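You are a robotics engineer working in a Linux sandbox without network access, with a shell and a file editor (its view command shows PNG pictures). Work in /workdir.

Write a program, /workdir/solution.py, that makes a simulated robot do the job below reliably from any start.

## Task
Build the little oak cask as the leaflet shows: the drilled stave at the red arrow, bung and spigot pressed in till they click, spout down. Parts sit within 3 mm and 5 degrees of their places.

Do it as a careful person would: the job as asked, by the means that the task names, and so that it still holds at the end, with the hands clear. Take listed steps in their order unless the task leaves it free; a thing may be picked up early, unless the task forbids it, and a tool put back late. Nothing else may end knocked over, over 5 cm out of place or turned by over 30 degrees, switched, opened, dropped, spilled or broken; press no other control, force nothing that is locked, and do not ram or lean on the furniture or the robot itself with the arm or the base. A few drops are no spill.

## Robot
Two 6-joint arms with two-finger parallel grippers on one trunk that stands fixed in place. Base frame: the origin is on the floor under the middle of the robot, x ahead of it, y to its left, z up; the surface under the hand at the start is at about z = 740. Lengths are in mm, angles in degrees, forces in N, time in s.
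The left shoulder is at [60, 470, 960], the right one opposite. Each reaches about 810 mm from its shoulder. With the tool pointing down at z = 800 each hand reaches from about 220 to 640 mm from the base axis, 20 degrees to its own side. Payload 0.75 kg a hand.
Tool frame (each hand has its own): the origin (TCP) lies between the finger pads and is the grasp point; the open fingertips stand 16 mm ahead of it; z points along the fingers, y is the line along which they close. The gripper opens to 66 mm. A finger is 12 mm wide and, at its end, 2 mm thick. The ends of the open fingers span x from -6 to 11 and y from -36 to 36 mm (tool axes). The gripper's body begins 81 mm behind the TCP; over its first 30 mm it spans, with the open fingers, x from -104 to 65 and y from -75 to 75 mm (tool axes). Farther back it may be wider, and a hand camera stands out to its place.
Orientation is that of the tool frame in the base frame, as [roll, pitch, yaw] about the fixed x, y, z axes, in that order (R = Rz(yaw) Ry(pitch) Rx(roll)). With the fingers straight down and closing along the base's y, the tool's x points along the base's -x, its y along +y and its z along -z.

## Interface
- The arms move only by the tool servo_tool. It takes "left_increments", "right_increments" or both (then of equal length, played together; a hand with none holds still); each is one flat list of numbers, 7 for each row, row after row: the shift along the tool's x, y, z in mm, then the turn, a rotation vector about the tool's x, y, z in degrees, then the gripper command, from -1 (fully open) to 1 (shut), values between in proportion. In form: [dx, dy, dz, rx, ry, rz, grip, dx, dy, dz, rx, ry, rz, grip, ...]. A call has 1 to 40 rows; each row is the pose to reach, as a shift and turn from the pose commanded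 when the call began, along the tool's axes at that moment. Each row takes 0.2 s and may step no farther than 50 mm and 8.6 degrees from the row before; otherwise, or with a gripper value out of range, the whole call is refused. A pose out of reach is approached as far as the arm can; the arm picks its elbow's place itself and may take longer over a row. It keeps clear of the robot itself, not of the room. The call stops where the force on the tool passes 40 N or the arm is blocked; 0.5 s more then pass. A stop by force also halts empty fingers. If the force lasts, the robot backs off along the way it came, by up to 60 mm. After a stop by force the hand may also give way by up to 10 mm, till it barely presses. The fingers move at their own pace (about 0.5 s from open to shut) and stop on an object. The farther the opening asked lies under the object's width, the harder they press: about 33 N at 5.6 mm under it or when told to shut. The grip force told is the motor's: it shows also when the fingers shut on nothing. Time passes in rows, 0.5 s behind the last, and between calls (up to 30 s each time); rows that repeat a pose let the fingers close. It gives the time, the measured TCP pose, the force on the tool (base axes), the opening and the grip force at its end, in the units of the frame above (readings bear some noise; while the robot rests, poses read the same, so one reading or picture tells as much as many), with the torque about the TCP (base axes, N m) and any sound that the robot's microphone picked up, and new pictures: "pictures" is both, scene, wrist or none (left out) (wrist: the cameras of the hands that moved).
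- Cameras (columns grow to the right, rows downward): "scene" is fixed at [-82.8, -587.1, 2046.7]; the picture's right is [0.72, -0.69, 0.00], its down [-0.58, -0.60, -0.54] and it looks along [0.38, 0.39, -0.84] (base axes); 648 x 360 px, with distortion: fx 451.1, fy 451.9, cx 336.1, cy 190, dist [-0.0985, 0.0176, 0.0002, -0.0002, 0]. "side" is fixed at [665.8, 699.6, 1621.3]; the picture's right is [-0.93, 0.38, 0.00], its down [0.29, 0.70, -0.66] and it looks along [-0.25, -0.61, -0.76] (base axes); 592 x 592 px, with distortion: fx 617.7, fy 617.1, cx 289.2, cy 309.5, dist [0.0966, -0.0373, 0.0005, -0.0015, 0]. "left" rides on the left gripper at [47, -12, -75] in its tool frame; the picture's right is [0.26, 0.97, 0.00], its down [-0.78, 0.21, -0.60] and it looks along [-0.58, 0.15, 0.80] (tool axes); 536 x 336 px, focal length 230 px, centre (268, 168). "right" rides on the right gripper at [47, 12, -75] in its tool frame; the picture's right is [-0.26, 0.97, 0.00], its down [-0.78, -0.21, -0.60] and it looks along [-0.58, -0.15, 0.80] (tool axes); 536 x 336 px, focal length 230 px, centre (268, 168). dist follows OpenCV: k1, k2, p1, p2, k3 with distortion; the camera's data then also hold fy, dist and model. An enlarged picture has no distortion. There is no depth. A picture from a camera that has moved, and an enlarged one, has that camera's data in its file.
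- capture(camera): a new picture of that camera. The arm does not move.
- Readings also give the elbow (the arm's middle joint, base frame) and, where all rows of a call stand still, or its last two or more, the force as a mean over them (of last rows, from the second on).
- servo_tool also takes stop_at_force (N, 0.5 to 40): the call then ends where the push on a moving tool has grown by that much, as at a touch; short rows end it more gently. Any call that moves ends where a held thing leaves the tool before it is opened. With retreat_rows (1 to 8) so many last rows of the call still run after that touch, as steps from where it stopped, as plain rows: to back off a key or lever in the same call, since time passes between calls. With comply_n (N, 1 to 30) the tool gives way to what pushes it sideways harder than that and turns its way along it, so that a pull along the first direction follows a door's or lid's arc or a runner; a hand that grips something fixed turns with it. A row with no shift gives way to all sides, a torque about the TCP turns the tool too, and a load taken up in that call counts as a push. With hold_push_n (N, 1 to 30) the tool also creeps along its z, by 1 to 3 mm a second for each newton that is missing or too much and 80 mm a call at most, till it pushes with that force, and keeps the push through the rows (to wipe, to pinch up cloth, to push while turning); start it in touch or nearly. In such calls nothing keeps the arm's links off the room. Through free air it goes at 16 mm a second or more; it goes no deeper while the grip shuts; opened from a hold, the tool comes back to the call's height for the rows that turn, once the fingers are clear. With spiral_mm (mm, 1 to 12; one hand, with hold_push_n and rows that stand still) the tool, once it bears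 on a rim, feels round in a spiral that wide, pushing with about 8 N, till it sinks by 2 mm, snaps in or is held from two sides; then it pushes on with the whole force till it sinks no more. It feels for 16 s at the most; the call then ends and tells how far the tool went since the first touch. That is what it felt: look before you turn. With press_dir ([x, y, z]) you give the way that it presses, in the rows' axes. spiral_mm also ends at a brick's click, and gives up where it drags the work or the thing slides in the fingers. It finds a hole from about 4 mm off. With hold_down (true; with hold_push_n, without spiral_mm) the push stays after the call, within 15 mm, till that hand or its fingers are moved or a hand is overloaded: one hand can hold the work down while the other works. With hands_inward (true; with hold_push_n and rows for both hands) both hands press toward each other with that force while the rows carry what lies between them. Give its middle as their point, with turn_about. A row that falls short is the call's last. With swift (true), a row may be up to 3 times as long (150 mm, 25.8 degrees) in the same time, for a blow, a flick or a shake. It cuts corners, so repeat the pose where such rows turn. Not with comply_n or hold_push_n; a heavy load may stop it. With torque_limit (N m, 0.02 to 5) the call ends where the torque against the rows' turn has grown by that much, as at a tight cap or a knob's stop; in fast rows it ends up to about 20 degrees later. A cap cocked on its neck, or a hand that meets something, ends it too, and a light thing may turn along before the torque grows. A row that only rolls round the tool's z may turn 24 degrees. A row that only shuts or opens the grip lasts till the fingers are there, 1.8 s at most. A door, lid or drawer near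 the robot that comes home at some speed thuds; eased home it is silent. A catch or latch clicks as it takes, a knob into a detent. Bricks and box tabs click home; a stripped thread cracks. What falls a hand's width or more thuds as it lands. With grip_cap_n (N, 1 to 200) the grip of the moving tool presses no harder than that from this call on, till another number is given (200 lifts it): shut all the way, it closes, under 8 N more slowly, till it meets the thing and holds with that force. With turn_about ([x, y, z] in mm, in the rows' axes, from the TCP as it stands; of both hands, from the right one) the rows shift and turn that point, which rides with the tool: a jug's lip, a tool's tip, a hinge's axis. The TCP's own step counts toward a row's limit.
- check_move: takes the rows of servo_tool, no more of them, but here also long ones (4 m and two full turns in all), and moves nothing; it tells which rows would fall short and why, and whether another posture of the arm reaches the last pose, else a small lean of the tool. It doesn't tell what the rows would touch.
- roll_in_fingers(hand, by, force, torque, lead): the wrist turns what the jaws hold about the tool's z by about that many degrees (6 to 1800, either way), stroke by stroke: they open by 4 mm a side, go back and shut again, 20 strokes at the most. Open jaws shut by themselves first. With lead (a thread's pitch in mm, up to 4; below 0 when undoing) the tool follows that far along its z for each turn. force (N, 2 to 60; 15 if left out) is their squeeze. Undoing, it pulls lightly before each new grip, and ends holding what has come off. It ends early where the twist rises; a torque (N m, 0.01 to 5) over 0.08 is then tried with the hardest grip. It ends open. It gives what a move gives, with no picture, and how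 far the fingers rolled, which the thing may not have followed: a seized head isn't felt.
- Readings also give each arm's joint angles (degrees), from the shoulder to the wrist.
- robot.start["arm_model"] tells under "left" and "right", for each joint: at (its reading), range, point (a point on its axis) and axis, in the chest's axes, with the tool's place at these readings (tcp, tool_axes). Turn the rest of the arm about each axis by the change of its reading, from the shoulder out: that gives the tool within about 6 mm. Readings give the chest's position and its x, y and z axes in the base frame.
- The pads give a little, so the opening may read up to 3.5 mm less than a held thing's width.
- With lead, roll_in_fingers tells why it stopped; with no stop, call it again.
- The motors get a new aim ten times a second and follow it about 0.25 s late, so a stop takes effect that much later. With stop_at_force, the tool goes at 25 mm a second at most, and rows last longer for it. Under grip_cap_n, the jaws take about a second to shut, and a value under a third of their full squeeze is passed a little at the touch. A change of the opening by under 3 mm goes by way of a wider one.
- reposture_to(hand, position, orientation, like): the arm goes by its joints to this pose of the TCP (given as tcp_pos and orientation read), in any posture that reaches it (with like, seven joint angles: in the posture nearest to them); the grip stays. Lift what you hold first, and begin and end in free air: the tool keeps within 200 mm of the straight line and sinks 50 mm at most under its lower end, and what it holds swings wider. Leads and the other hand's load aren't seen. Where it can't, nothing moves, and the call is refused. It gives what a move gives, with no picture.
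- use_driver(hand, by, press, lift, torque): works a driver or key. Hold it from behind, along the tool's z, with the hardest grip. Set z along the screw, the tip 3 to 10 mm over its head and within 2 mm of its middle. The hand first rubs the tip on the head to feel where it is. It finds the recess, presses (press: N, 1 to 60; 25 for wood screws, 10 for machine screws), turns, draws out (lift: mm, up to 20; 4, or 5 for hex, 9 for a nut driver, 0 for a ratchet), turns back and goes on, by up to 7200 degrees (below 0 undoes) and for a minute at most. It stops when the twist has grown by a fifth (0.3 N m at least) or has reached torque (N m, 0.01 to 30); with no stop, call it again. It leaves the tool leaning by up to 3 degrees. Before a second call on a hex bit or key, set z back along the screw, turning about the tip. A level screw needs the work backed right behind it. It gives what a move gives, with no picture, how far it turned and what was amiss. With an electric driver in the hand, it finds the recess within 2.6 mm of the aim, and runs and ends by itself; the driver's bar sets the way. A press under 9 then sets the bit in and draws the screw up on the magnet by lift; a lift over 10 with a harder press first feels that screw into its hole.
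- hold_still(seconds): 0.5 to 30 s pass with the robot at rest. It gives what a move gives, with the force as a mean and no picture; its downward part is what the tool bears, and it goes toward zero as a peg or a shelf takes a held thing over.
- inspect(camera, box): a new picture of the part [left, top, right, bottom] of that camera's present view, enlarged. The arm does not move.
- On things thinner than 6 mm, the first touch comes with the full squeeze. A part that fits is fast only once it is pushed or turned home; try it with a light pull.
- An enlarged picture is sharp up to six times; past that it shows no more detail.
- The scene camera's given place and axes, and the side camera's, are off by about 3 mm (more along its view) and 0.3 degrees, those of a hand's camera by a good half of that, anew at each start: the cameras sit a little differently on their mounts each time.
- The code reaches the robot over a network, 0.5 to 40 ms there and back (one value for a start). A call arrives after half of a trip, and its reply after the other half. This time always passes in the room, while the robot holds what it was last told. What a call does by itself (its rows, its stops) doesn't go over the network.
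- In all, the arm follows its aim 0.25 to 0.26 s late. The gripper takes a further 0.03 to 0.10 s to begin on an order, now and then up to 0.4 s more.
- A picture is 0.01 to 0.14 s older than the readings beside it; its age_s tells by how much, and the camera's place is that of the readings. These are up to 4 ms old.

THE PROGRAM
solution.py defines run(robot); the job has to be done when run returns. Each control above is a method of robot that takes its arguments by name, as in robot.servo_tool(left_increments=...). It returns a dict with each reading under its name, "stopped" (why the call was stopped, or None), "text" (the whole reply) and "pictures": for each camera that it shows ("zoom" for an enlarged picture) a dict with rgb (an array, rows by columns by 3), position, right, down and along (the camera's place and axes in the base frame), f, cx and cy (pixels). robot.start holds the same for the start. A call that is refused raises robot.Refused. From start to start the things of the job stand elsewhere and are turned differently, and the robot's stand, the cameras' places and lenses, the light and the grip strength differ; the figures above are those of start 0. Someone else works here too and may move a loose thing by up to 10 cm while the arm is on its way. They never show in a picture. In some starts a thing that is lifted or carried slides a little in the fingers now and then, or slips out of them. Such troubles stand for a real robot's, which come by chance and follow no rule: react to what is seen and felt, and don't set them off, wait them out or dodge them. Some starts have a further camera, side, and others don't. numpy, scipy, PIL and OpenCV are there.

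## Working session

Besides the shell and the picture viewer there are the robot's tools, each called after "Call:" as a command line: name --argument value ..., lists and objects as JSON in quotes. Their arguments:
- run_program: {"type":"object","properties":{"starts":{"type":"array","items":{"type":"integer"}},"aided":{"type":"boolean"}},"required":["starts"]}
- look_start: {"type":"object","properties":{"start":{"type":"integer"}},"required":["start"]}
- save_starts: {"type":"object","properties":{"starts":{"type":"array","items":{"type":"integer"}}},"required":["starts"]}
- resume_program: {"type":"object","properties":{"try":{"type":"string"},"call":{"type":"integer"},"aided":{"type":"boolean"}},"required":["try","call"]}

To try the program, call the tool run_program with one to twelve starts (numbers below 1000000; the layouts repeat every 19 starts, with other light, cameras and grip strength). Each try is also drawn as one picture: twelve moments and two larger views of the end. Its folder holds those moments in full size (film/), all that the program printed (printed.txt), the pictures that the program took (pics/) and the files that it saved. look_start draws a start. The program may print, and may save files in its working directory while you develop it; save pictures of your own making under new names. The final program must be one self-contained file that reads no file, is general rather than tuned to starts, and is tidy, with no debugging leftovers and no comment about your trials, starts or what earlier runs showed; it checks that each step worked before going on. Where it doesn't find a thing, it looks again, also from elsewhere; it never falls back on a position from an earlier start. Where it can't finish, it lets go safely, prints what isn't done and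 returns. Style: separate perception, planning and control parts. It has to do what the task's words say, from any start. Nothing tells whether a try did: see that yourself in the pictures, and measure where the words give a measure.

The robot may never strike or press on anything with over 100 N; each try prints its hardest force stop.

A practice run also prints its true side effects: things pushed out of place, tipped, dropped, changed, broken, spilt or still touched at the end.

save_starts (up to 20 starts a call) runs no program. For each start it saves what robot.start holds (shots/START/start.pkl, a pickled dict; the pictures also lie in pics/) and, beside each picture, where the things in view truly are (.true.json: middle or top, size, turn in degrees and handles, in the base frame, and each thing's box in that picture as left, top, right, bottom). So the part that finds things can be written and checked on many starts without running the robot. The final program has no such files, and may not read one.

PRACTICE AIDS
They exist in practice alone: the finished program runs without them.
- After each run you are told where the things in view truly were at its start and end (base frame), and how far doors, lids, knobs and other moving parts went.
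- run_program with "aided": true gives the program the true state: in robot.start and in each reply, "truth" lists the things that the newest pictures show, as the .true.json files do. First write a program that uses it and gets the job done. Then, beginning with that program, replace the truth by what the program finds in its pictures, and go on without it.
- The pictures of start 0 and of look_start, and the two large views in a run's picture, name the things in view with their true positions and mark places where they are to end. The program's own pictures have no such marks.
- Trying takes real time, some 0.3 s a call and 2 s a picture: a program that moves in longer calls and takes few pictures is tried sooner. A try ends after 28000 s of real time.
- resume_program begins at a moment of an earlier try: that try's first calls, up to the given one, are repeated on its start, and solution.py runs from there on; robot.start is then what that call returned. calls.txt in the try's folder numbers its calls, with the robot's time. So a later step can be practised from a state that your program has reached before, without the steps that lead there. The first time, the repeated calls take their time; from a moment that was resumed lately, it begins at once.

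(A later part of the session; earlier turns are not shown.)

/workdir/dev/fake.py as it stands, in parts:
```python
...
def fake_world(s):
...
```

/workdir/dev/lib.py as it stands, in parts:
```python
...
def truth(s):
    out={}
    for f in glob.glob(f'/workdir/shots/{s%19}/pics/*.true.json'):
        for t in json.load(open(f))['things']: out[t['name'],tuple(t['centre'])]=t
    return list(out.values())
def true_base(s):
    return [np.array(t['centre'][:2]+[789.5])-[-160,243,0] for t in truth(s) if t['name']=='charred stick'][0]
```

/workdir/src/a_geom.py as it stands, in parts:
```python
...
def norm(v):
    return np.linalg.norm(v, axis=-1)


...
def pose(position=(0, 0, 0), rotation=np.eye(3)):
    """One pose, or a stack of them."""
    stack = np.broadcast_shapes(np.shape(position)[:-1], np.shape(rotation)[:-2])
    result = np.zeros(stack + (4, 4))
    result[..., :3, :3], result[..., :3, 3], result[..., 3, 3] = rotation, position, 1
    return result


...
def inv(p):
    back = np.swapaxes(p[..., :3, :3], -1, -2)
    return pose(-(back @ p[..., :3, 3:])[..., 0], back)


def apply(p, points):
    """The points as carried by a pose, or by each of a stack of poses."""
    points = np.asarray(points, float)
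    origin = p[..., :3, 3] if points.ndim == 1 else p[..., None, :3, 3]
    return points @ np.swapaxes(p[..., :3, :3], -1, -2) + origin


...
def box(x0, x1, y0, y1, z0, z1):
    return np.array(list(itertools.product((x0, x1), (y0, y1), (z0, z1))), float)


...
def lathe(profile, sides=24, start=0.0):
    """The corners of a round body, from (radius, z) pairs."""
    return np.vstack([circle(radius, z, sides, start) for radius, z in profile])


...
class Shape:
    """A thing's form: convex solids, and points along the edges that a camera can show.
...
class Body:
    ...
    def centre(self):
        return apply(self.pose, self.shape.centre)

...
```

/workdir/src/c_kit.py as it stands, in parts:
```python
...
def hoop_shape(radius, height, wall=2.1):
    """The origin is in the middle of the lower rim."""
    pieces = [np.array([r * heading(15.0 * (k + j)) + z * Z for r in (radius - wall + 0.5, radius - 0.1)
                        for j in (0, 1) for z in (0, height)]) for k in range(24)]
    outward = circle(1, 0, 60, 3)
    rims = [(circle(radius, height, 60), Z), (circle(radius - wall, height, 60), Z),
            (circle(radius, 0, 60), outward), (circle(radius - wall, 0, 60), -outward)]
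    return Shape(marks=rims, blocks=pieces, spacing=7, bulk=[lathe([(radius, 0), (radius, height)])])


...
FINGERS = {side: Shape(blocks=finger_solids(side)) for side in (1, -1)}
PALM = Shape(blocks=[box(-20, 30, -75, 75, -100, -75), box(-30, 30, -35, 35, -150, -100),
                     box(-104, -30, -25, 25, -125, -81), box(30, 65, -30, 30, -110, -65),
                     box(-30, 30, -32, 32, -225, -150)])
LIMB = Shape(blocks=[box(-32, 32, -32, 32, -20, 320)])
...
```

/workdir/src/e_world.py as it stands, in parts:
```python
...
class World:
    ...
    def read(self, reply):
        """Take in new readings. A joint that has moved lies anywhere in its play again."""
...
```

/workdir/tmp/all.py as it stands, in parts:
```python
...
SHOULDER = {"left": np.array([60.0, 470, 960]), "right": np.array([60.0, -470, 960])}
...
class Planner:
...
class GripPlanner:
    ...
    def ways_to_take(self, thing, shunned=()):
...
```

```bash
cd /workdir && cat src/h_control.py; for f in dev/lib.py dev/rec.py dev/fake.py dev/gt.py dev/shapefit.py tmp/p1.py tmp/exp.py; do echo "#### $f"; cat $f; done; ls tmp runs shots | head -150 | tr '\n' ' '
```

```text
# ======================================================================================
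# Control: moving the soft arms, working the grippers and taking pictures.
# ======================================================================================

FRICTION_LAG = np.array([0.26, 0.72, 0.48, 0.2, 0.17, 0.27])
SHUT = 0.0


class Setback(Exception):
    """A step didn't work; the work can go on from a new look at things."""


class Driver:
    """Plays joint paths as servo rows, leading each joint by the lag that friction gives it."""

    def __init__(self, robot, world):
        self.robot, self.world, self.reply = robot, world, robot.start
        self.aim = dict(world.joints)
        self.droop = {hand: np.zeros(6) for hand in HANDS}
        self.opening = {hand: FULL_OPENING for hand in HANDS}
        self.aim_is_known = {hand: False for hand in HANDS}

    def _take(self, reply):
        self.reply = reply
        self.world.read(reply)

    def regain_aim(self, hand):
        """In free air, set the commanded pose to the present one, so that it is known again."""
        if not self.aim_is_known[hand]:
            joints = self.world.joints[hand]
            try:
                self._take(self.robot.reposture_to(hand=hand, position=list(self.reply[hand + "_tcp_pos"]),
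                                                   orientation=list(self.reply[hand + "_orientation"])))
                self.aim[hand], self.aim_is_known[hand] = joints, True
            except self.robot.Refused:
                pass

    def _play(self, hand, aims, **options):
        """Send commanded postures as rows. Returns whether all of them ran."""
        for first in range(0, len(aims), 40):
            rows = inv(forward(hand, self.aim[hand])[0]) @ forward(hand, aims[first:first + 40])[0]
            grip = np.full(len(rows), 1 - 2 * self.opening[hand] / FULL_OPENING)
            increments = np.c_[rows[:, :3, 3], rotvec(rows), grip].ravel().tolist()
            self._take(self.robot.servo_tool(**{hand + "_increments": increments}, **options))
            if self.reply["stopped"]:
                self.aim[hand], self.aim_is_known[hand] = self.world.joints[hand], False
                return False
            self.aim[hand] = aims[first:first + 40][-1]
        return True

    def _in_rows(self, hand, stops, pace):
        """Cut a path into rows of at most pace mm, slower at its two ends."""
        fine = np.vstack([np.linspace(a, b, 40)[1:] for a, b in zip([self.aim[hand], *stops], stops)])
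        fine = np.vstack([self.aim[hand], fine])
        tools = forward(hand, fine)[0]
        mm, degrees = gap(tools[:-1], tools[1:])
        effort = np.max([mm / pace, degrees / min(7.5, pace / 3), np.abs(np.diff(fine, axis=0)).max(1) / 11], 0)
        done = np.r_[0, np.cumsum(effort + 1e-9)]
        marks = np.linspace(0, done[-1], int(done[-1]) + 2)[1:]
        if done[-1] > 1.5:
            marks = np.r_[marks[0] / 3, marks[:-1], done[-1] - marks[0] / 3, done[-1]]
        return np.column_stack([np.interp(marks, done, column) for column in fine.T])

    def follow(self, hand, path, pace=40.0, opening=None, in_touch=False, **options):
        """Lead the readings through these postures. Returns whether the move ran to its end."""
        if opening is not None:
            self.opening[hand] = opening
        path = np.atleast_2d(path)
        steps = np.diff(np.vstack([self.world.joints[hand], path]), axis=0)
        ways = np.clip(steps / 0.12, -1, 1)
        aims = path + FRICTION_LAG * ways - self.droop[hand]
        first = self.world.joints[hand] + (path[0] - self.world.joints[hand]) * 0.05
        stops = np.vstack([first + FRICTION_LAG * ways[0] - self.droop[hand], aims])
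        finished = self._play(hand, self._in_rows(hand, stops, pace), **options)
        if finished and not in_touch:
            miss = self.world.joints[hand] - path[-1]
            if np.abs(miss).max() > 3:
                self.aim_is_known[hand] = False
                return False
            self.droop[hand] += 0.35 * miss * np.abs(ways[-1])
        return finished

    def grip(self, hand, opening):
        self.opening[hand] = opening
        self._play(hand, np.array([self.aim[hand]] * 3))
        return self.world.opening[hand]

    def picture(self, camera, around=None):
        """A new view; with points to look around, an enlarged one of their surroundings."""
        if around is None:
            return self.world.view(camera, self.robot.capture(camera=camera)["pictures"][camera])
        whole = self.world.view(camera, self.robot.start["pictures"][camera])
        pixels = whole.project(around)
        low, high = pixels.min(0), pixels.max(0)
        half = whole.size / 2 * np.clip(((high - low + 16) / whole.size).max(), 1 / 6, 1)
        middle = np.clip((low + high) / 2, half, whole.size - half)
        frame_box = np.r_[middle - half, middle + half].astype(int).tolist()
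        return self.world.view(camera, self.robot.inspect(camera=camera, box=frame_box)["pictures"]["zoom"])
#### dev/lib.py
import os
os.environ['OPENBLAS_NUM_THREADS']='1'
import glob,pickle,time,sys,json
exec(compile(''.join(open(f).read() for f in sorted(glob.glob('/workdir/src/*.py'))),'/workdir/tmp/all.py','exec'))
open('/workdir/tmp/all.py','w').write(''.join(open(f).read() for f in sorted(glob.glob('/workdir/src/*.py'))))
np.set_printoptions(precision=2,suppress=True,linewidth=170)
exec(open('/workdir/dev/draw.py').read())
def truth(s):
    out={}
    for f in glob.glob(f'/workdir/shots/{s%19}/pics/*.true.json'):
        for t in json.load(open(f))['things']: out[t['name'],tuple(t['centre'])]=t
    return list(out.values())
def true_base(s):
    return [np.array(t['centre'][:2]+[789.5])-[-160,243,0] for t in truth(s) if t['name']=='charred stick'][0]
#### dev/rec.py


# ---- development only: recording
import os,pickle,time
_n=[0]
def save_view(w,name,v,tag=''):
    _n[0]+=1
    d=dict(name=name,rgb=cv2.imencode('.png',v.rgb)[1],f=v.focal,c=v.middle+.5,pose=v.pose,occ=[(b.name,'palm' if b.shape is PALM else 'limb' if b.shape is LIMB else [k for k in FINGERS if FINGERS[k] is b.shape][0],b.pose) for b in v.occluders],things=[(t.name,t.pose,t.holder) for t in w.things],tag=tag,tools={h:w.tool(h) for h in HANDS})
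    pickle.dump(d,open(f'v{_n[0]:03d}.pkl','wb'));return _n[0]
#### dev/fake.py
# an offline world for a layout, from the truth (needs dev/lib.py)
def fake_world(s):
    st=pickle.load(open(f'/workdir/shots/{s}/start.pkl','rb'));w=World(st);base=true_base(s)
    w.kit.anchor=pose(base);w._refresh();T={t['name']:t for t in truth(s)};sp=doubt(1,1)
    w.joints=dict(REST)
    run=glob.glob(f'/workdir/runs/01[013]_start{s}')[0];d=pickle.load(open(run+'/v009.pkl','rb'))['things']
    w.add('leaflet',LEAFLET,w.kit.pose@inv(d[0][1])@d[1][1],sp)
    w.add('stick',STICK,w.kit.pose@pose(STICK_HOLDER),sp);w.add('spigot',SPIGOT,w.kit.pose@pose(SPIGOT_REST),sp)
    for g,t in zip(pickle.load(open(f'/workdir/dev/gt{s}.pkl','rb')),[t for t in truth(s) if 'stave' in t['name']]):
        n='tap stave' if t['name']=='tap stave' else 'stave';w.add(n,KINDS[n].shape,w.kit.pose@g,sp)
    for n,m in [(n,n) for n in HOOPS]+[('lid','cask lid'),('bung','cork bung')]:
        if m in T:
            sh=KINDS[n].shape;R=turn(T[m]['yaw']*Z)@turn((T[m]['tilt'] if n=='bung' else 0)*X)
            w.add(n,sh,pose(np.array(T[m]['centre'])+(Z*2 if n in HOOPS and T[m]['tilt'] else 0))@R@pose(-sh.centre),sp)
    return w
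#### dev/gt.py
# reference stave poses (kit frame) from the true centres, yaw and tilt, refined on survey views
exec(open('tmp/d1.py').read().split("if __name__")[0])
for run in sys.argv[1:]:
    s=int(run.split('start')[1]);base=true_base(s);T=[t for t in truth(s) if 'stave' in t['name']]
    V,K,L=load_run(run,range(2,10));S=Search(V,K,[K,L]);out=[];sc=[]
    for t in T:
        c=np.array(t['centre'])-base
        # body x (width) has azimuth yaw; z has the given tilt
        R=[]
        for pitch in np.arange(-88,89,2.):
            wx=heading(t['yaw'])*np.cos(np.radians(pitch))+Z*np.sin(np.radians(pitch));F0=frame(0*Z,wx,Z)[:3,:3]
            for a in np.arange(0,360,1.):
                z=F0@heading(a)
                if abs(angle(z,Z)-(t['tilt'] if t['name']!='tap stave' else 2.5))<(0.8 if t['name']!='tap stave' else 5) and (t['name']!='tap stave' and t['tilt']>8 or abs(pitch)<7):
                    for sg in(1,-1):R.append(frame(c,z,sg*wx))
        P=K.pose@np.array(R)@pose(-STAVE.centre)
        q=S.sweep(STAVE,P,np.flatnonzero(~STAVE.rounded)[::3]);P=P[distinct(landmarks(STAVE,P),q,8,4)]
        f=max((refine(V,Body('',STAVE,p),p,doubt(.8,2),[K,L],(4,3)) for p in P),key=lambda f:f.score)
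        out.append(inv(K.pose)@f.pose);sc.append(round(f.score))
    B=[Body('',STAVE,K.pose@p) for p in out]
    print(s,[round(refine(V,b,b.pose,doubt(3,4),[K,L]+[x for x in B if x is not b],(3,)).score) for b in B],flush=True)
    pickle.dump(out,open(f'dev/gt{s%19}.pkl','wb'))
#### dev/shapefit.py
# multi-view edge fit with shape parameters (development only); needs dev/lib.py
def tagged(run,tag): return [v for v in map(load_view,sorted(glob.glob(run+'/v*.pkl'))) if v.d['tag'] in tag.split(',')]
def bundle(views,make,par,free,poses,others=(),iters=4,r=4,cam=(1.,.25),fixed=(),pprior=3.,tol=.8,quiet=False):
    p0=[v.pose.copy() for v in views]
    for it in range(iters):
        sh=make(par);bodies=[Body('',s,p) for s,p in zip(sh,poses)];dP=[]
        for k in free:
            row=[]
            for a,b in zip(sh,make(dict(par,**{k:par[k]+0.01}))):
                dd,j=cKDTree(np.c_[b.points,np.abs(b.tangents)*2]).query(np.c_[a.points,np.abs(a.tangents)*2])
                d=b.points[j]-a.points;d-=a.tangents*(d*a.tangents).sum(1)[:,None];d[norm(d)>0.05]=0;row.append(d/0.01)
            dP.append(row)
        nv,nb,nf=len(views),len(bodies),len(free);n=6*nv+6*nb+nf;Js,Ds,Ws,Gs=[],[],[],[]
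        for a,v in enumerate(views):
            for c,b in enumerate(bodies):
                o=Outline(v,b,[x for x in [*bodies,*others] if x is not b])
                if not len(o.points):continue
                i=cKDTree(b.shape.points).query(o.points)[1]
                u,nn,S=o.linearise(b.pose);g=S[:,:3];P=apply(b.pose,o.points);D,W=v.edges_near(u,nn,r);J=np.zeros((len(i),n))
                J[:,6*a:6*a+6]=-np.c_[g,np.radians(np.cross(P-v.eye,g))]
                J[:,6*nv+6*c:6*nv+6*c+6]=np.c_[g,np.radians(np.cross(P-b.pose[:3,3],g))]
                for f in range(nf):J[:,6*nv+6*nb+f]=((dP[f][c][i]@b.pose[:3,:3].T)*g).sum(1)
                Js.append(J);Ds.append(D);Ws.append(W);Gs.append(o.weights)
        H=np.zeros(n);g0=np.zeros(n)
        for a,v in enumerate(views):
            H[6*a:6*a+6]=1/np.repeat(cam,3)**2;g0[6*a:6*a+6]=H[6*a:6*a+6]*twist_between(v.pose,p0[a])
        H[6*nv:6*nv+6*nb]=1/5**2;H[6*nv+6*nb:]=1/pprior**2
        for c,dofs in fixed:H[6*nv+6*c+np.array(dofs)]=1e6
        J,D,W,G=np.vstack(Js),np.vstack(Ds),np.vstack(Ws),np.concatenate(Gs);th=np.zeros(n)
        for s in np.geomspace(r/2.5,tol,7):
            w=W*np.exp(-.5*((D-(J@th)[:,None])/s)**2);w*=(G/(w.sum(1)+.15)/s**2/2)[:,None]
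            th=np.linalg.solve((J.T*w.sum(1))@J+np.diag(H),J.T@(w*D).sum(1)+g0)
        sc=(W*np.exp(-.5*((D-(J@th)[:,None])/1.)**2)).max(1)
        for a,v in enumerate(views):v.pose=nudged(v.pose,th[6*a:6*a+6])
        for c in range(nb):poses[c]=nudged(poses[c],th[6*nv+6*c:6*nv+6*c+6])
        for f,k in enumerate(free):par[k]+=th[6*nv+6*nb+f]
        if not quiet and it==iters-1:print(round(sc.mean(),3),{k:round(float(par[k]),2) for k in free})
    return [Body('',s,p) for s,p in zip(make(par),poses)]
def crop(v,im,body,sc,m=12):
    u=(v.project(apply(body.pose,body.shape.corners))+.5)*sc;lo=np.maximum(u.min(0)-m,0).astype(int);hi=(u.max(0)+m).astype(int)
    return im[lo[1]:hi[1],lo[0]:hi[0]]
#### tmp/p1.py
exec(open('dev/lib.py').read());exec(open('dev/fake.py').read())
def desc(g):
    if g is None:return '-'
    return f"{g.hand[0]}:w{g.width:.0f},z{apply(g.pose,PAD)[2]:.0f},a{angle(g.pose[:3,2],-Z):.0f}"
for s in map(int,sys.argv[1:]):
    w=fake_world(s);P=Planner(w);G=GripPlanner(P);kit=w.kit;by=lambda n:[t for t in w.things if t.name==n and not hasattr(t,'done')]
    steps=[('stick',lambda:Seat(kit,pose(-16*Z),-Z,0*Z,16))]
    for az in (180,0,36,-36,72,-72,108,-108,144,-144):
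        steps.append(('tap stave' if az==180 else 'stave',lambda az=az:Seat(kit,turn(az*Z)@pose(SLOT_RADIUS*X),-Z,-14*Z,14,(0,4,7),14*X)))
    for n in HOOPS:steps.append((n,lambda n=n:Seat(kit,pose((150-(7 if n=='iron hoop' else 4))*Z),-Z,0*Z,7)))
    steps+=[('lid',lambda:Seat(kit,pose(150*Z),-Z,-8*Z,8)),('bung',lambda:Seat(kit,pose(173*Z),-Z,-15*Z,15,(0,3))),('spigot',lambda:Seat(kit,pose([-60.5,0,54.6]),X,13*X,13))]
    print('layout',s,true_base(s)[:2])
    for n,seat in steps:
        seat=seat();t0=time.process_time();c=by(n)
        if not c:print(' ',n,'absent');continue
        lasts=G.ways_to_seat(c[0],seat);t1=time.process_time();plans=[]
        free=[t for t in c if not G.is_pinned(t)] or c
        for t in sorted(free,key=lambda t:-t.centre[2]):
            f=G.ways_to_take(t);p=G.chain(t,f,lasts)
            if p:break
        print(f"  {n} {azimuth(seat.goal[:3,3]):.0f}: lasts L{sum(g.hand=='left' for g in lasts)} R{sum(g.hand=='right' for g in lasts)} best {desc(min(lasts,key=lambda g:g.cost,default=None))} {min([g.cost for g in lasts],default=9):.1f} firsts {len(f)}",p and (f'{p[0]:.1f}',desc(p[1]),desc(p[2])),f'{t1-t0:.1f}s {time.process_time()-t1:.1f}s',flush=True)
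        t.done=1;w.put(t,seat.at(0) if n not in HOOPS else kit.pose@pose({'i':17,'s':73,'b':123}[n[0]]*Z),doubt(1,1))
#### tmp/exp.py

import json,glob
def run(robot):
    w=World(robot.start);D=Driver(robot,w);P=Planner(w)
    s=int(os.getcwd().split('start')[-1])
    T={}
    for f in glob.glob(f'/workdir/shots/{s%19}/pics/*.true.json'):
        for t in json.load(open(f))['things']: T[t['name'],tuple(t['centre'])]=t
    T=list(T.values())
    for h in HANDS:
        w.measure_fingers(h,w.view(h,robot.start['pictures'][h]));D.regain_aim(h)
    for h in HANDS: D.follow(h,REST[h])
    kit=w.add('kit',KIT,pose([520,0,789.5]),doubt([50,70,4],[.1,.1,2]))
    v=D.picture('scene',box(280,850,-450,450,740,800));f=w.measure('scene',v,kit,samples=8000)
    leaf=w.add('leaflet',LEAFLET,kit.pose@pose([190,0,TABLE_LEVEL]),doubt([20,35,2],[.3,1.5,9]))
    f=w.measure('scene',v,leaf)
    base=[np.array(t['centre'][:2]+[789.5])-[-160,243,0] for t in T if t['name']=='charred stick'][0]
    P.keep_out=[Body('unknown',Shape(blocks=[box(-240,300,-600,700,-50,135)]),kit.pose)]
    for h,ys,n in(('left',(70,340),3),('right',(-340,60),3)):
        g=np.array([[x,y,-30] for x in np.arange(-220,101,52) for y in np.arange(ys[0],ys[1]+1,52)]);pts=apply(kit.pose,g)
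        known=np.tile(np.eye(3)*.08,(len(pts),1,1))
        for k in range(n):
            q,gain=P.viewpoint(h,pts,known,[kit,leaf],P.surroundings(h),(260,380),(50,85),FULL_OPENING)
            D.follow(h,P.route(h,q));v=D.picture(h);w.measure_fingers(h,v);w.measure(h,v,kit)
            known+=bearing_information(v.eye,pts)*v.shows(pts,[kit,leaf])[:,None,None]
        D.follow(h,P.route(h,REST[h]))
    bl=[]
    for t in T:
        c=np.array(t['centre'])-base;lo,hi=np.array(t['foot_top_z'])-789.5
        r=25 if hi>60 else max(t['size'])/2
        bl.append(box(c[0]-r,c[0]+r,c[1]-r,c[1]+r,lo,hi))
    bl.append(box(-185,-115,-15,15,-40,20))
    P.keep_out=[Body('unknown',Shape(blocks=bl),kit.pose)]
    c=lambda n:[np.array(t['centre'])-base for t in T if t['name']==n][0]
    jobs=[('tap','left',c('tap stave'),95,[(0,20),(35,25),(-40,25),(90,25),(-90,35),(180,45),(140,40),(0,75)]),
          ('bung','left',c('cork bung'),28,[(0,35),(-90,35),(90,40),(180,50),(-45,80)]),
          ('stick','left',c('charred stick'),70,[(-90,25),(-30,30),(180,45)]),
          ('spigot','right',np.array([-147,2,-8.]),42,[(90,15),(90,50),(0,30),(45,25),(135,35),(180,50),(90,85)]),
          ('lid','right',c('cask lid'),65,[(0,15),(90,15),(45,40),(0,80)]),
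          ('iron hoop','right',c('iron hoop'),70,[(0,25),(90,50),(0,85)]),
          ('steel hoop','right',c('steel hoop'),70,[(0,35),(90,30),(0,85)]),
          ('brass hoop','right',c('brass hoop'),70,[(0,35),(90,30),(0,85)]),
          ('base','right',np.zeros(3),80,[(90,35),(45,60),(20,25)])]
    R=np.random.default_rng(0);last=None
    for name,h,cen,rad,looks in jobs:
        if last and last!=h:D.follow(last,P.route(last,REST[last]))
        last=h;tg=apply(kit.pose,cen)
        for az,el in looks:
            n=4000;da=R.normal(size=(n,2))*[14,9];st=np.radians(el+da[:,1])[:,None]
            lk=heading(az+da[:,0])*np.cos(st)-Z*np.sin(st);d=R.uniform(130+rad,260+rad,n)
            ip=np.c_[R.uniform([-0.1,-0.45],[0.3,-0.2],(n,2)),np.ones(n)]
            cam=frame(tg-lk*d[:,None],lk,R.normal(size=(n,3)))@inv(frame(0*Z,ip,Y))
            q=w.posture(h,cam@inv(w.mount(h)));ok=np.flatnonzero(room_to_move(q)>3)
            ok=ok[np.argsort(norm(da[ok]/[14,9])+d[ok]/100)][:150]
            if len(ok):ok=ok[P.arm_clearance(h,q[ok],P.surroundings(h),66)>=18]
            r=P.route(h,q[ok[0]]) if len(ok) else None
            if r is None:print('no',name,az,el);continue
            D.follow(h,r);v=D.picture(h);f=w.measure(h,v,kit)
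            z=D.picture(h,tg+rad*np.vstack([np.eye(3),-np.eye(3)]));w.measure(h,z,kit)
            print(name,save_view(w,h,z,name),az,el,f and round(f.score),file=open('log.txt','a'))
runs: 002_start0 003_start0 004_start0 005_start0 006_start0 007_start0 007_start17 008_start0 009_start0 009_start1 009_start2 009_start3 009_start4 009_start5 010_start13 010_start3 011_start0 011_start1 011_start14 011_start15 011_start16 011_start2 011_start4 011_start6 011_start7 011_start9 012_start1 012_start4  shots: 0 1 10 11 12 13 14 15 16 17 18 2 3 4 5 6 7 8 9  tmp: all.py an.py an2.py an3.py d1.py d2.py d3.py d4.py d5.py d6.py d7.py d8.py exp.py leaf.py leaf2.py m.png o1 o2 p1.py reg0.pkl reg1.pkl reg2.pkl reg3.pkl reg5.pkl reg9.pkl s1.py s2.py s3.py s4.py scene0.png scene1.png side0.png side1.png sides.png t1.py t10.py t11.py t2.py t3.py t4.py t5.py t6.py t7.py t8.py t9.py 
```

View /workdir/start0/pics/000_side.png

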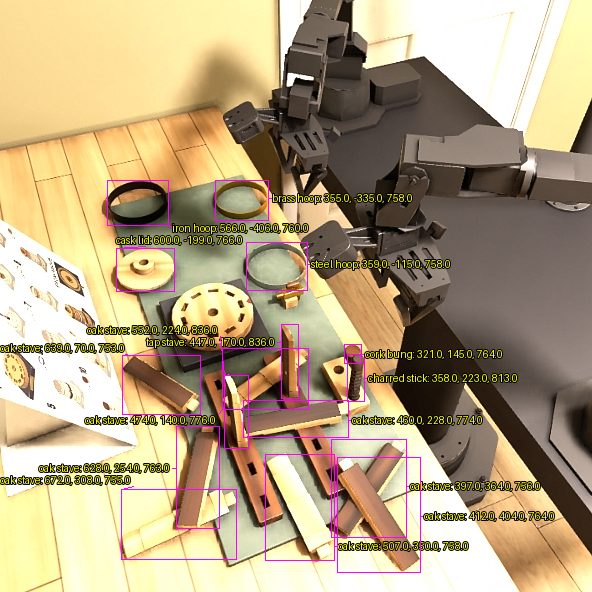

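```bash
cd /workdir && python - <<'E'
import re
p='src/c_kit.py';s=open(p).read()
s=s.replace('''PALM = Shape(blocks=[box(-20, 30, -75, 75, -100, -75), box(-30, 30, -35, 35, -150, -100),
                     box(-104, -30, -25, 25, -125, -81), box(30, 65, -30, 30, -110, -65),
                     box(-30, 30, -32, 32, -225, -150)])''','''BRACKET = np.array([[x, y, z] for y in (-24, 24) for x, z in ((-30, -110), (-104, -91), (-117, -120), (-72, -142), (-30, -142))])
PALM = Shape(blocks=[box(-20, 30, -75, 75, -100, -75), box(-30, 30, -35, 35, -150, -100), BRACKET,
                     box(30, 65, -30, 30, -110, -65), box(-30, 30, -32, 32, -225, -150)])''')
s=s.replace('''    return Shape(marks=rims, blocks=pieces, spacing=7, bulk=[lathe([(radius, 0), (radius, height)])])''',
'''    return Shape(marks=rims, blocks=pieces, spacing=7, bulk=[np.vstack(pieces[k:k + 2]) for k in range(0, 24, 2)])''')
open(p,'w').write(s)
E
cat dev/draw.py; cat > tmp/p2.py <<'E'
exec(open('dev/lib.py').read());exec(open('dev/fake.py').read())
for n in ['cork bung','charred stick','cask lid','iron hoop','steel hoop','brass hoop','tap stave','oak stave']:
    c=np.array([np.array(t['centre'])-true_base(s) for s in range(19) for t in truth(s) if t['name']==n]);print(n,len(c),c.min(0),c.max(0))
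print({t['name'] for s in range(19) for t in truth(s)})
for s in (0,1,2,3,4,6,7,9,13,14,15,16):
    w=fake_world(s);P=Planner(w);G=GripPlanner(P);st=[t for t in w.things if t.name=='stave'];keep=[t for t in w.things if t.name in('kit','leaflet')]
    for t in st:
        w.things=keep+[t];f=G.ways_to_take(t)
        if len(f)<3:print(s,len(f),'c',t.centre.round(),'kit',apply(inv(w.kit.pose),t.centre).round(),'axis',t.pose[:3,2],'out',t.pose[:3,0],'r',norm((t.centre-SHOULDER['left'])[:2]).round())
E
time python tmp/p2.py
```

```text
def draw(v,bodies,sc=2,col=(0,255,0),im=None,others=(),occ=True):
    if im is None: im=cv2.resize(v.rgb[:,:,::-1],None,fx=sc,fy=sc,interpolation=cv2.INTER_CUBIC)
    if not occ: v=copy.copy(v);v.occluders=[]
    for b in bodies:
        o=Outline(v,b,[x for x in [*bodies,*others] if x is not b])
        for u in (v.project(apply(b.pose,o.points))+.5)*sc-.5:
            cv2.circle(im,(int(round(u[0]*16)),int(round(u[1]*16))),11,col,-1,cv2.LINE_AA,4)
    return im
def wire(v,bodies,sc=2,col=(0,255,255),im=None):
    if im is None: im=cv2.resize(v.rgb[:,:,::-1],None,fx=sc,fy=sc,interpolation=cv2.INTER_CUBIC)
    for b in bodies:
        for s in b.shape.solids:
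            P=apply(b.pose,s.corners);u=(v.project(P)+.5)*sc-.5;d=(P-v.eye)@v.pose[:3,2]
            for a,c,_,_ in s.edges:
                if min(d[a],d[c])>5 and np.abs(u[[a,c]]).max()<2e4:cv2.line(im,tuple(u[a].round().astype(int).tolist()),tuple(u[c].round().astype(int).tolist()),col,1,cv2.LINE_AA)
    return im
def sheet(ims,nc,name='/workdir/tmp/m.png',labels=None):
    h=max(i.shape[0] for i in ims);w=max(i.shape[1] for i in ims);M=np.zeros(((len(ims)+nc-1)//nc*h,nc*w,3),np.uint8)
    for k,i in enumerate(ims):
        i=np.ascontiguousarray(i);cv2.putText(i,str(labels[k] if labels else k),(3,14),0,0.5,(255,255,0),1);M[k//nc*h:k//nc*h+i.shape[0],k%nc*w:k%nc*w+i.shape[1]]=i
    cv2.imwrite(name,M)
def load_view(f):
    d=pickle.load(open(f,'rb'))
    v=View(dict(rgb=cv2.imdecode(d['rgb'],1),f=d['f'],cx=d['c'][0],cy=d['c'][1]),d['pose'],[Body(n,{'palm':PALM,'limb':LIMB,**FINGERS}[k],p) for n,k,p in d['occ']]);v.d=d;return v
cork bung 19 [-225.   136.   -35.5] [-115.   219.   -18.5]
charred stick 19 [-160.   243.    23.5] [-160.   243.    23.5]
cask lid 19 [ -23.  -232.   -23.5] [  82.  -159.   -23.5]
iron hoop 19 [  22.  -424.   -32.5] [ 122.  -313.   -29.5]
steel hoop 19 [-177.  -200.   -31.5] [-117.   -95.   -31.5]
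brass hoop 19 [-180.  -419.   -34.5] [ -88.  -315.   -31.5]
tap stave 19 [-71.  190.   46.5] [-63.  199.   48.5]
oak stave 171 [-238.    81.   -43.5] [231.  522.   48.5]
{'brass hoop', 'iron hoop', 'cask lid', 'steel hoop', 'oak stave', 'charred stick', 'cork bung', 'tap stave'}
0 0 c [628. 254. 762.] kit [110. 274. -27.] axis [0.44 0.89 0.07] out [-0.07  0.11 -0.99] r 607.0
0 0 c [639.  70. 753.] kit [121.  90. -37.] axis [ 0.48 -0.87 -0.15] out [-0.29  0.   -0.96] r 703.0
1 0 c [733. 327. 761.] kit [165. 297. -29.] axis [ 0.98 -0.2  -0.08] out [0.21 0.93 0.31] r 688.0
1 0 c [675. 240. 765.] kit [107. 210. -24.] axis [0.28 0.95 0.11] out [-0.06  0.13 -0.99] r 656.0
2 0 c [667. 259. 755.] kit [149. 229. -35.] axis [ 0.71  0.7  -0.07] out [0.09 0.01 1.  ] r 642.0
3 0 c [646.  86. 787.] kit [128. 156.  -2.] axis [0.87 0.19 0.44] out [ 0.43  0.13 -0.9 ] r 700.0
4 0 c [642. 479. 759.] kit [124. 449. -30.] axis [-0.    1.    0.07] out [-0.15  0.07 -0.99] r 582.0
4 0 c [656. 314. 748.] kit [138. 284. -41.] axis [-0.09  1.   -0.  ] out [-0.02 -0.    1.  ] r 616.0
6 1 c [730. 508. 745.] kit [212. 428. -44.] axis [ 0.98  0.18 -0.05] out [-0.04 -0.04 -1.  ] r 671.0
6 0 c [646. 318. 751.] kit [128. 238. -38.] axis [ 0.51  0.85 -0.12] out [-0.19 -0.03 -0.98] r 606.0
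7 0 c [696. 307. 749.] kit [178. 377. -41.] axis [ 0.92  0.38 -0.07] out [-0.15  0.16 -0.98] r 657.0
7 0 c [701. 288. 762.] kit [183. 358. -27.] axis [0.19 0.97 0.18] out [ 0.16 -0.21  0.97] r 666.0
7 2 c [611. 113. 756.] kit [ 93. 183. -34.] axis [-0.25  0.97 -0.04] out [ 0.08 -0.02 -1.  ] r 657.0
7 0 c [569.  96. 776.] kit [ 51. 166. -13.] axis [ 0.81  0.58 -0.01] out [-0.    0.01  1.  ] r 632.0
9 0 c [653.  41. 768.] kit [185. 111. -22.] axis [0.74 0.6  0.31] out [-0.23 -0.2   0.95] r 732.0
13 0 c [401. 131. 757.] kit [-117.  201.  -33.] axis [ 0.07  1.   -0.04] out [-0.08 -0.03 -1.  ] r 481.0
13 2 c [722. 296. 749.] kit [204. 366. -41.] axis [ 0.9   0.44 -0.  ] out [ 0.01 -0.02  1.  ] r 685.0
13 0 c [679. 126. 762.] kit [161. 196. -28.] axis [ 0.95  0.32 -0.08] out [ 0.33 -0.89  0.31] r 708.0
13 0 c [581. 129. 767.] kit [ 63. 199. -22.] axis [0.   1.   0.01] out [ 0.96 -0.    0.3 ] r 622.0
14 0 c [673. 196. 756.] kit [105. 216. -34.] axis [-0.22  0.97 -0.03] out [-0.12 -0.06 -0.99] r 671.0
14 0 c [538. 147. 756.] kit [-30. 167. -33.] axis [-0.02  1.   -0.05] out [-0.03 -0.05 -1.  ] r 576.0
15 0 c [674. 257. 756.] kit [106. 227. -34.] axis [ 0.19  0.98 -0.05] out [ 0.02 -0.06 -1.  ] r 650.0
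16 1 c [577. 124. 767.] kit [ 59.  94. -23.] axis [ 1.   -0.08 -0.01] out [-0.06 -0.82  0.57] r 623.0
16 0 c [701. 442. 745.] kit [183. 412. -44.] axis [ 0.62  0.78 -0.05] out [-0.12  0.03 -0.99] r 642.0
16 0 c [630. 352. 759.] kit [112. 322. -31.] axis [-0.06  1.    0.02] out [ 0.28 -0.    0.96] r 582.0
16 0 c [703. 175. 806.] kit [185. 145.  16.] axis [0.58 0.19 0.79] out [ 0.77  0.18 -0.61] r 708.0
real	1m23.094s
user	1m20.131s
sys	0m1.297s
```

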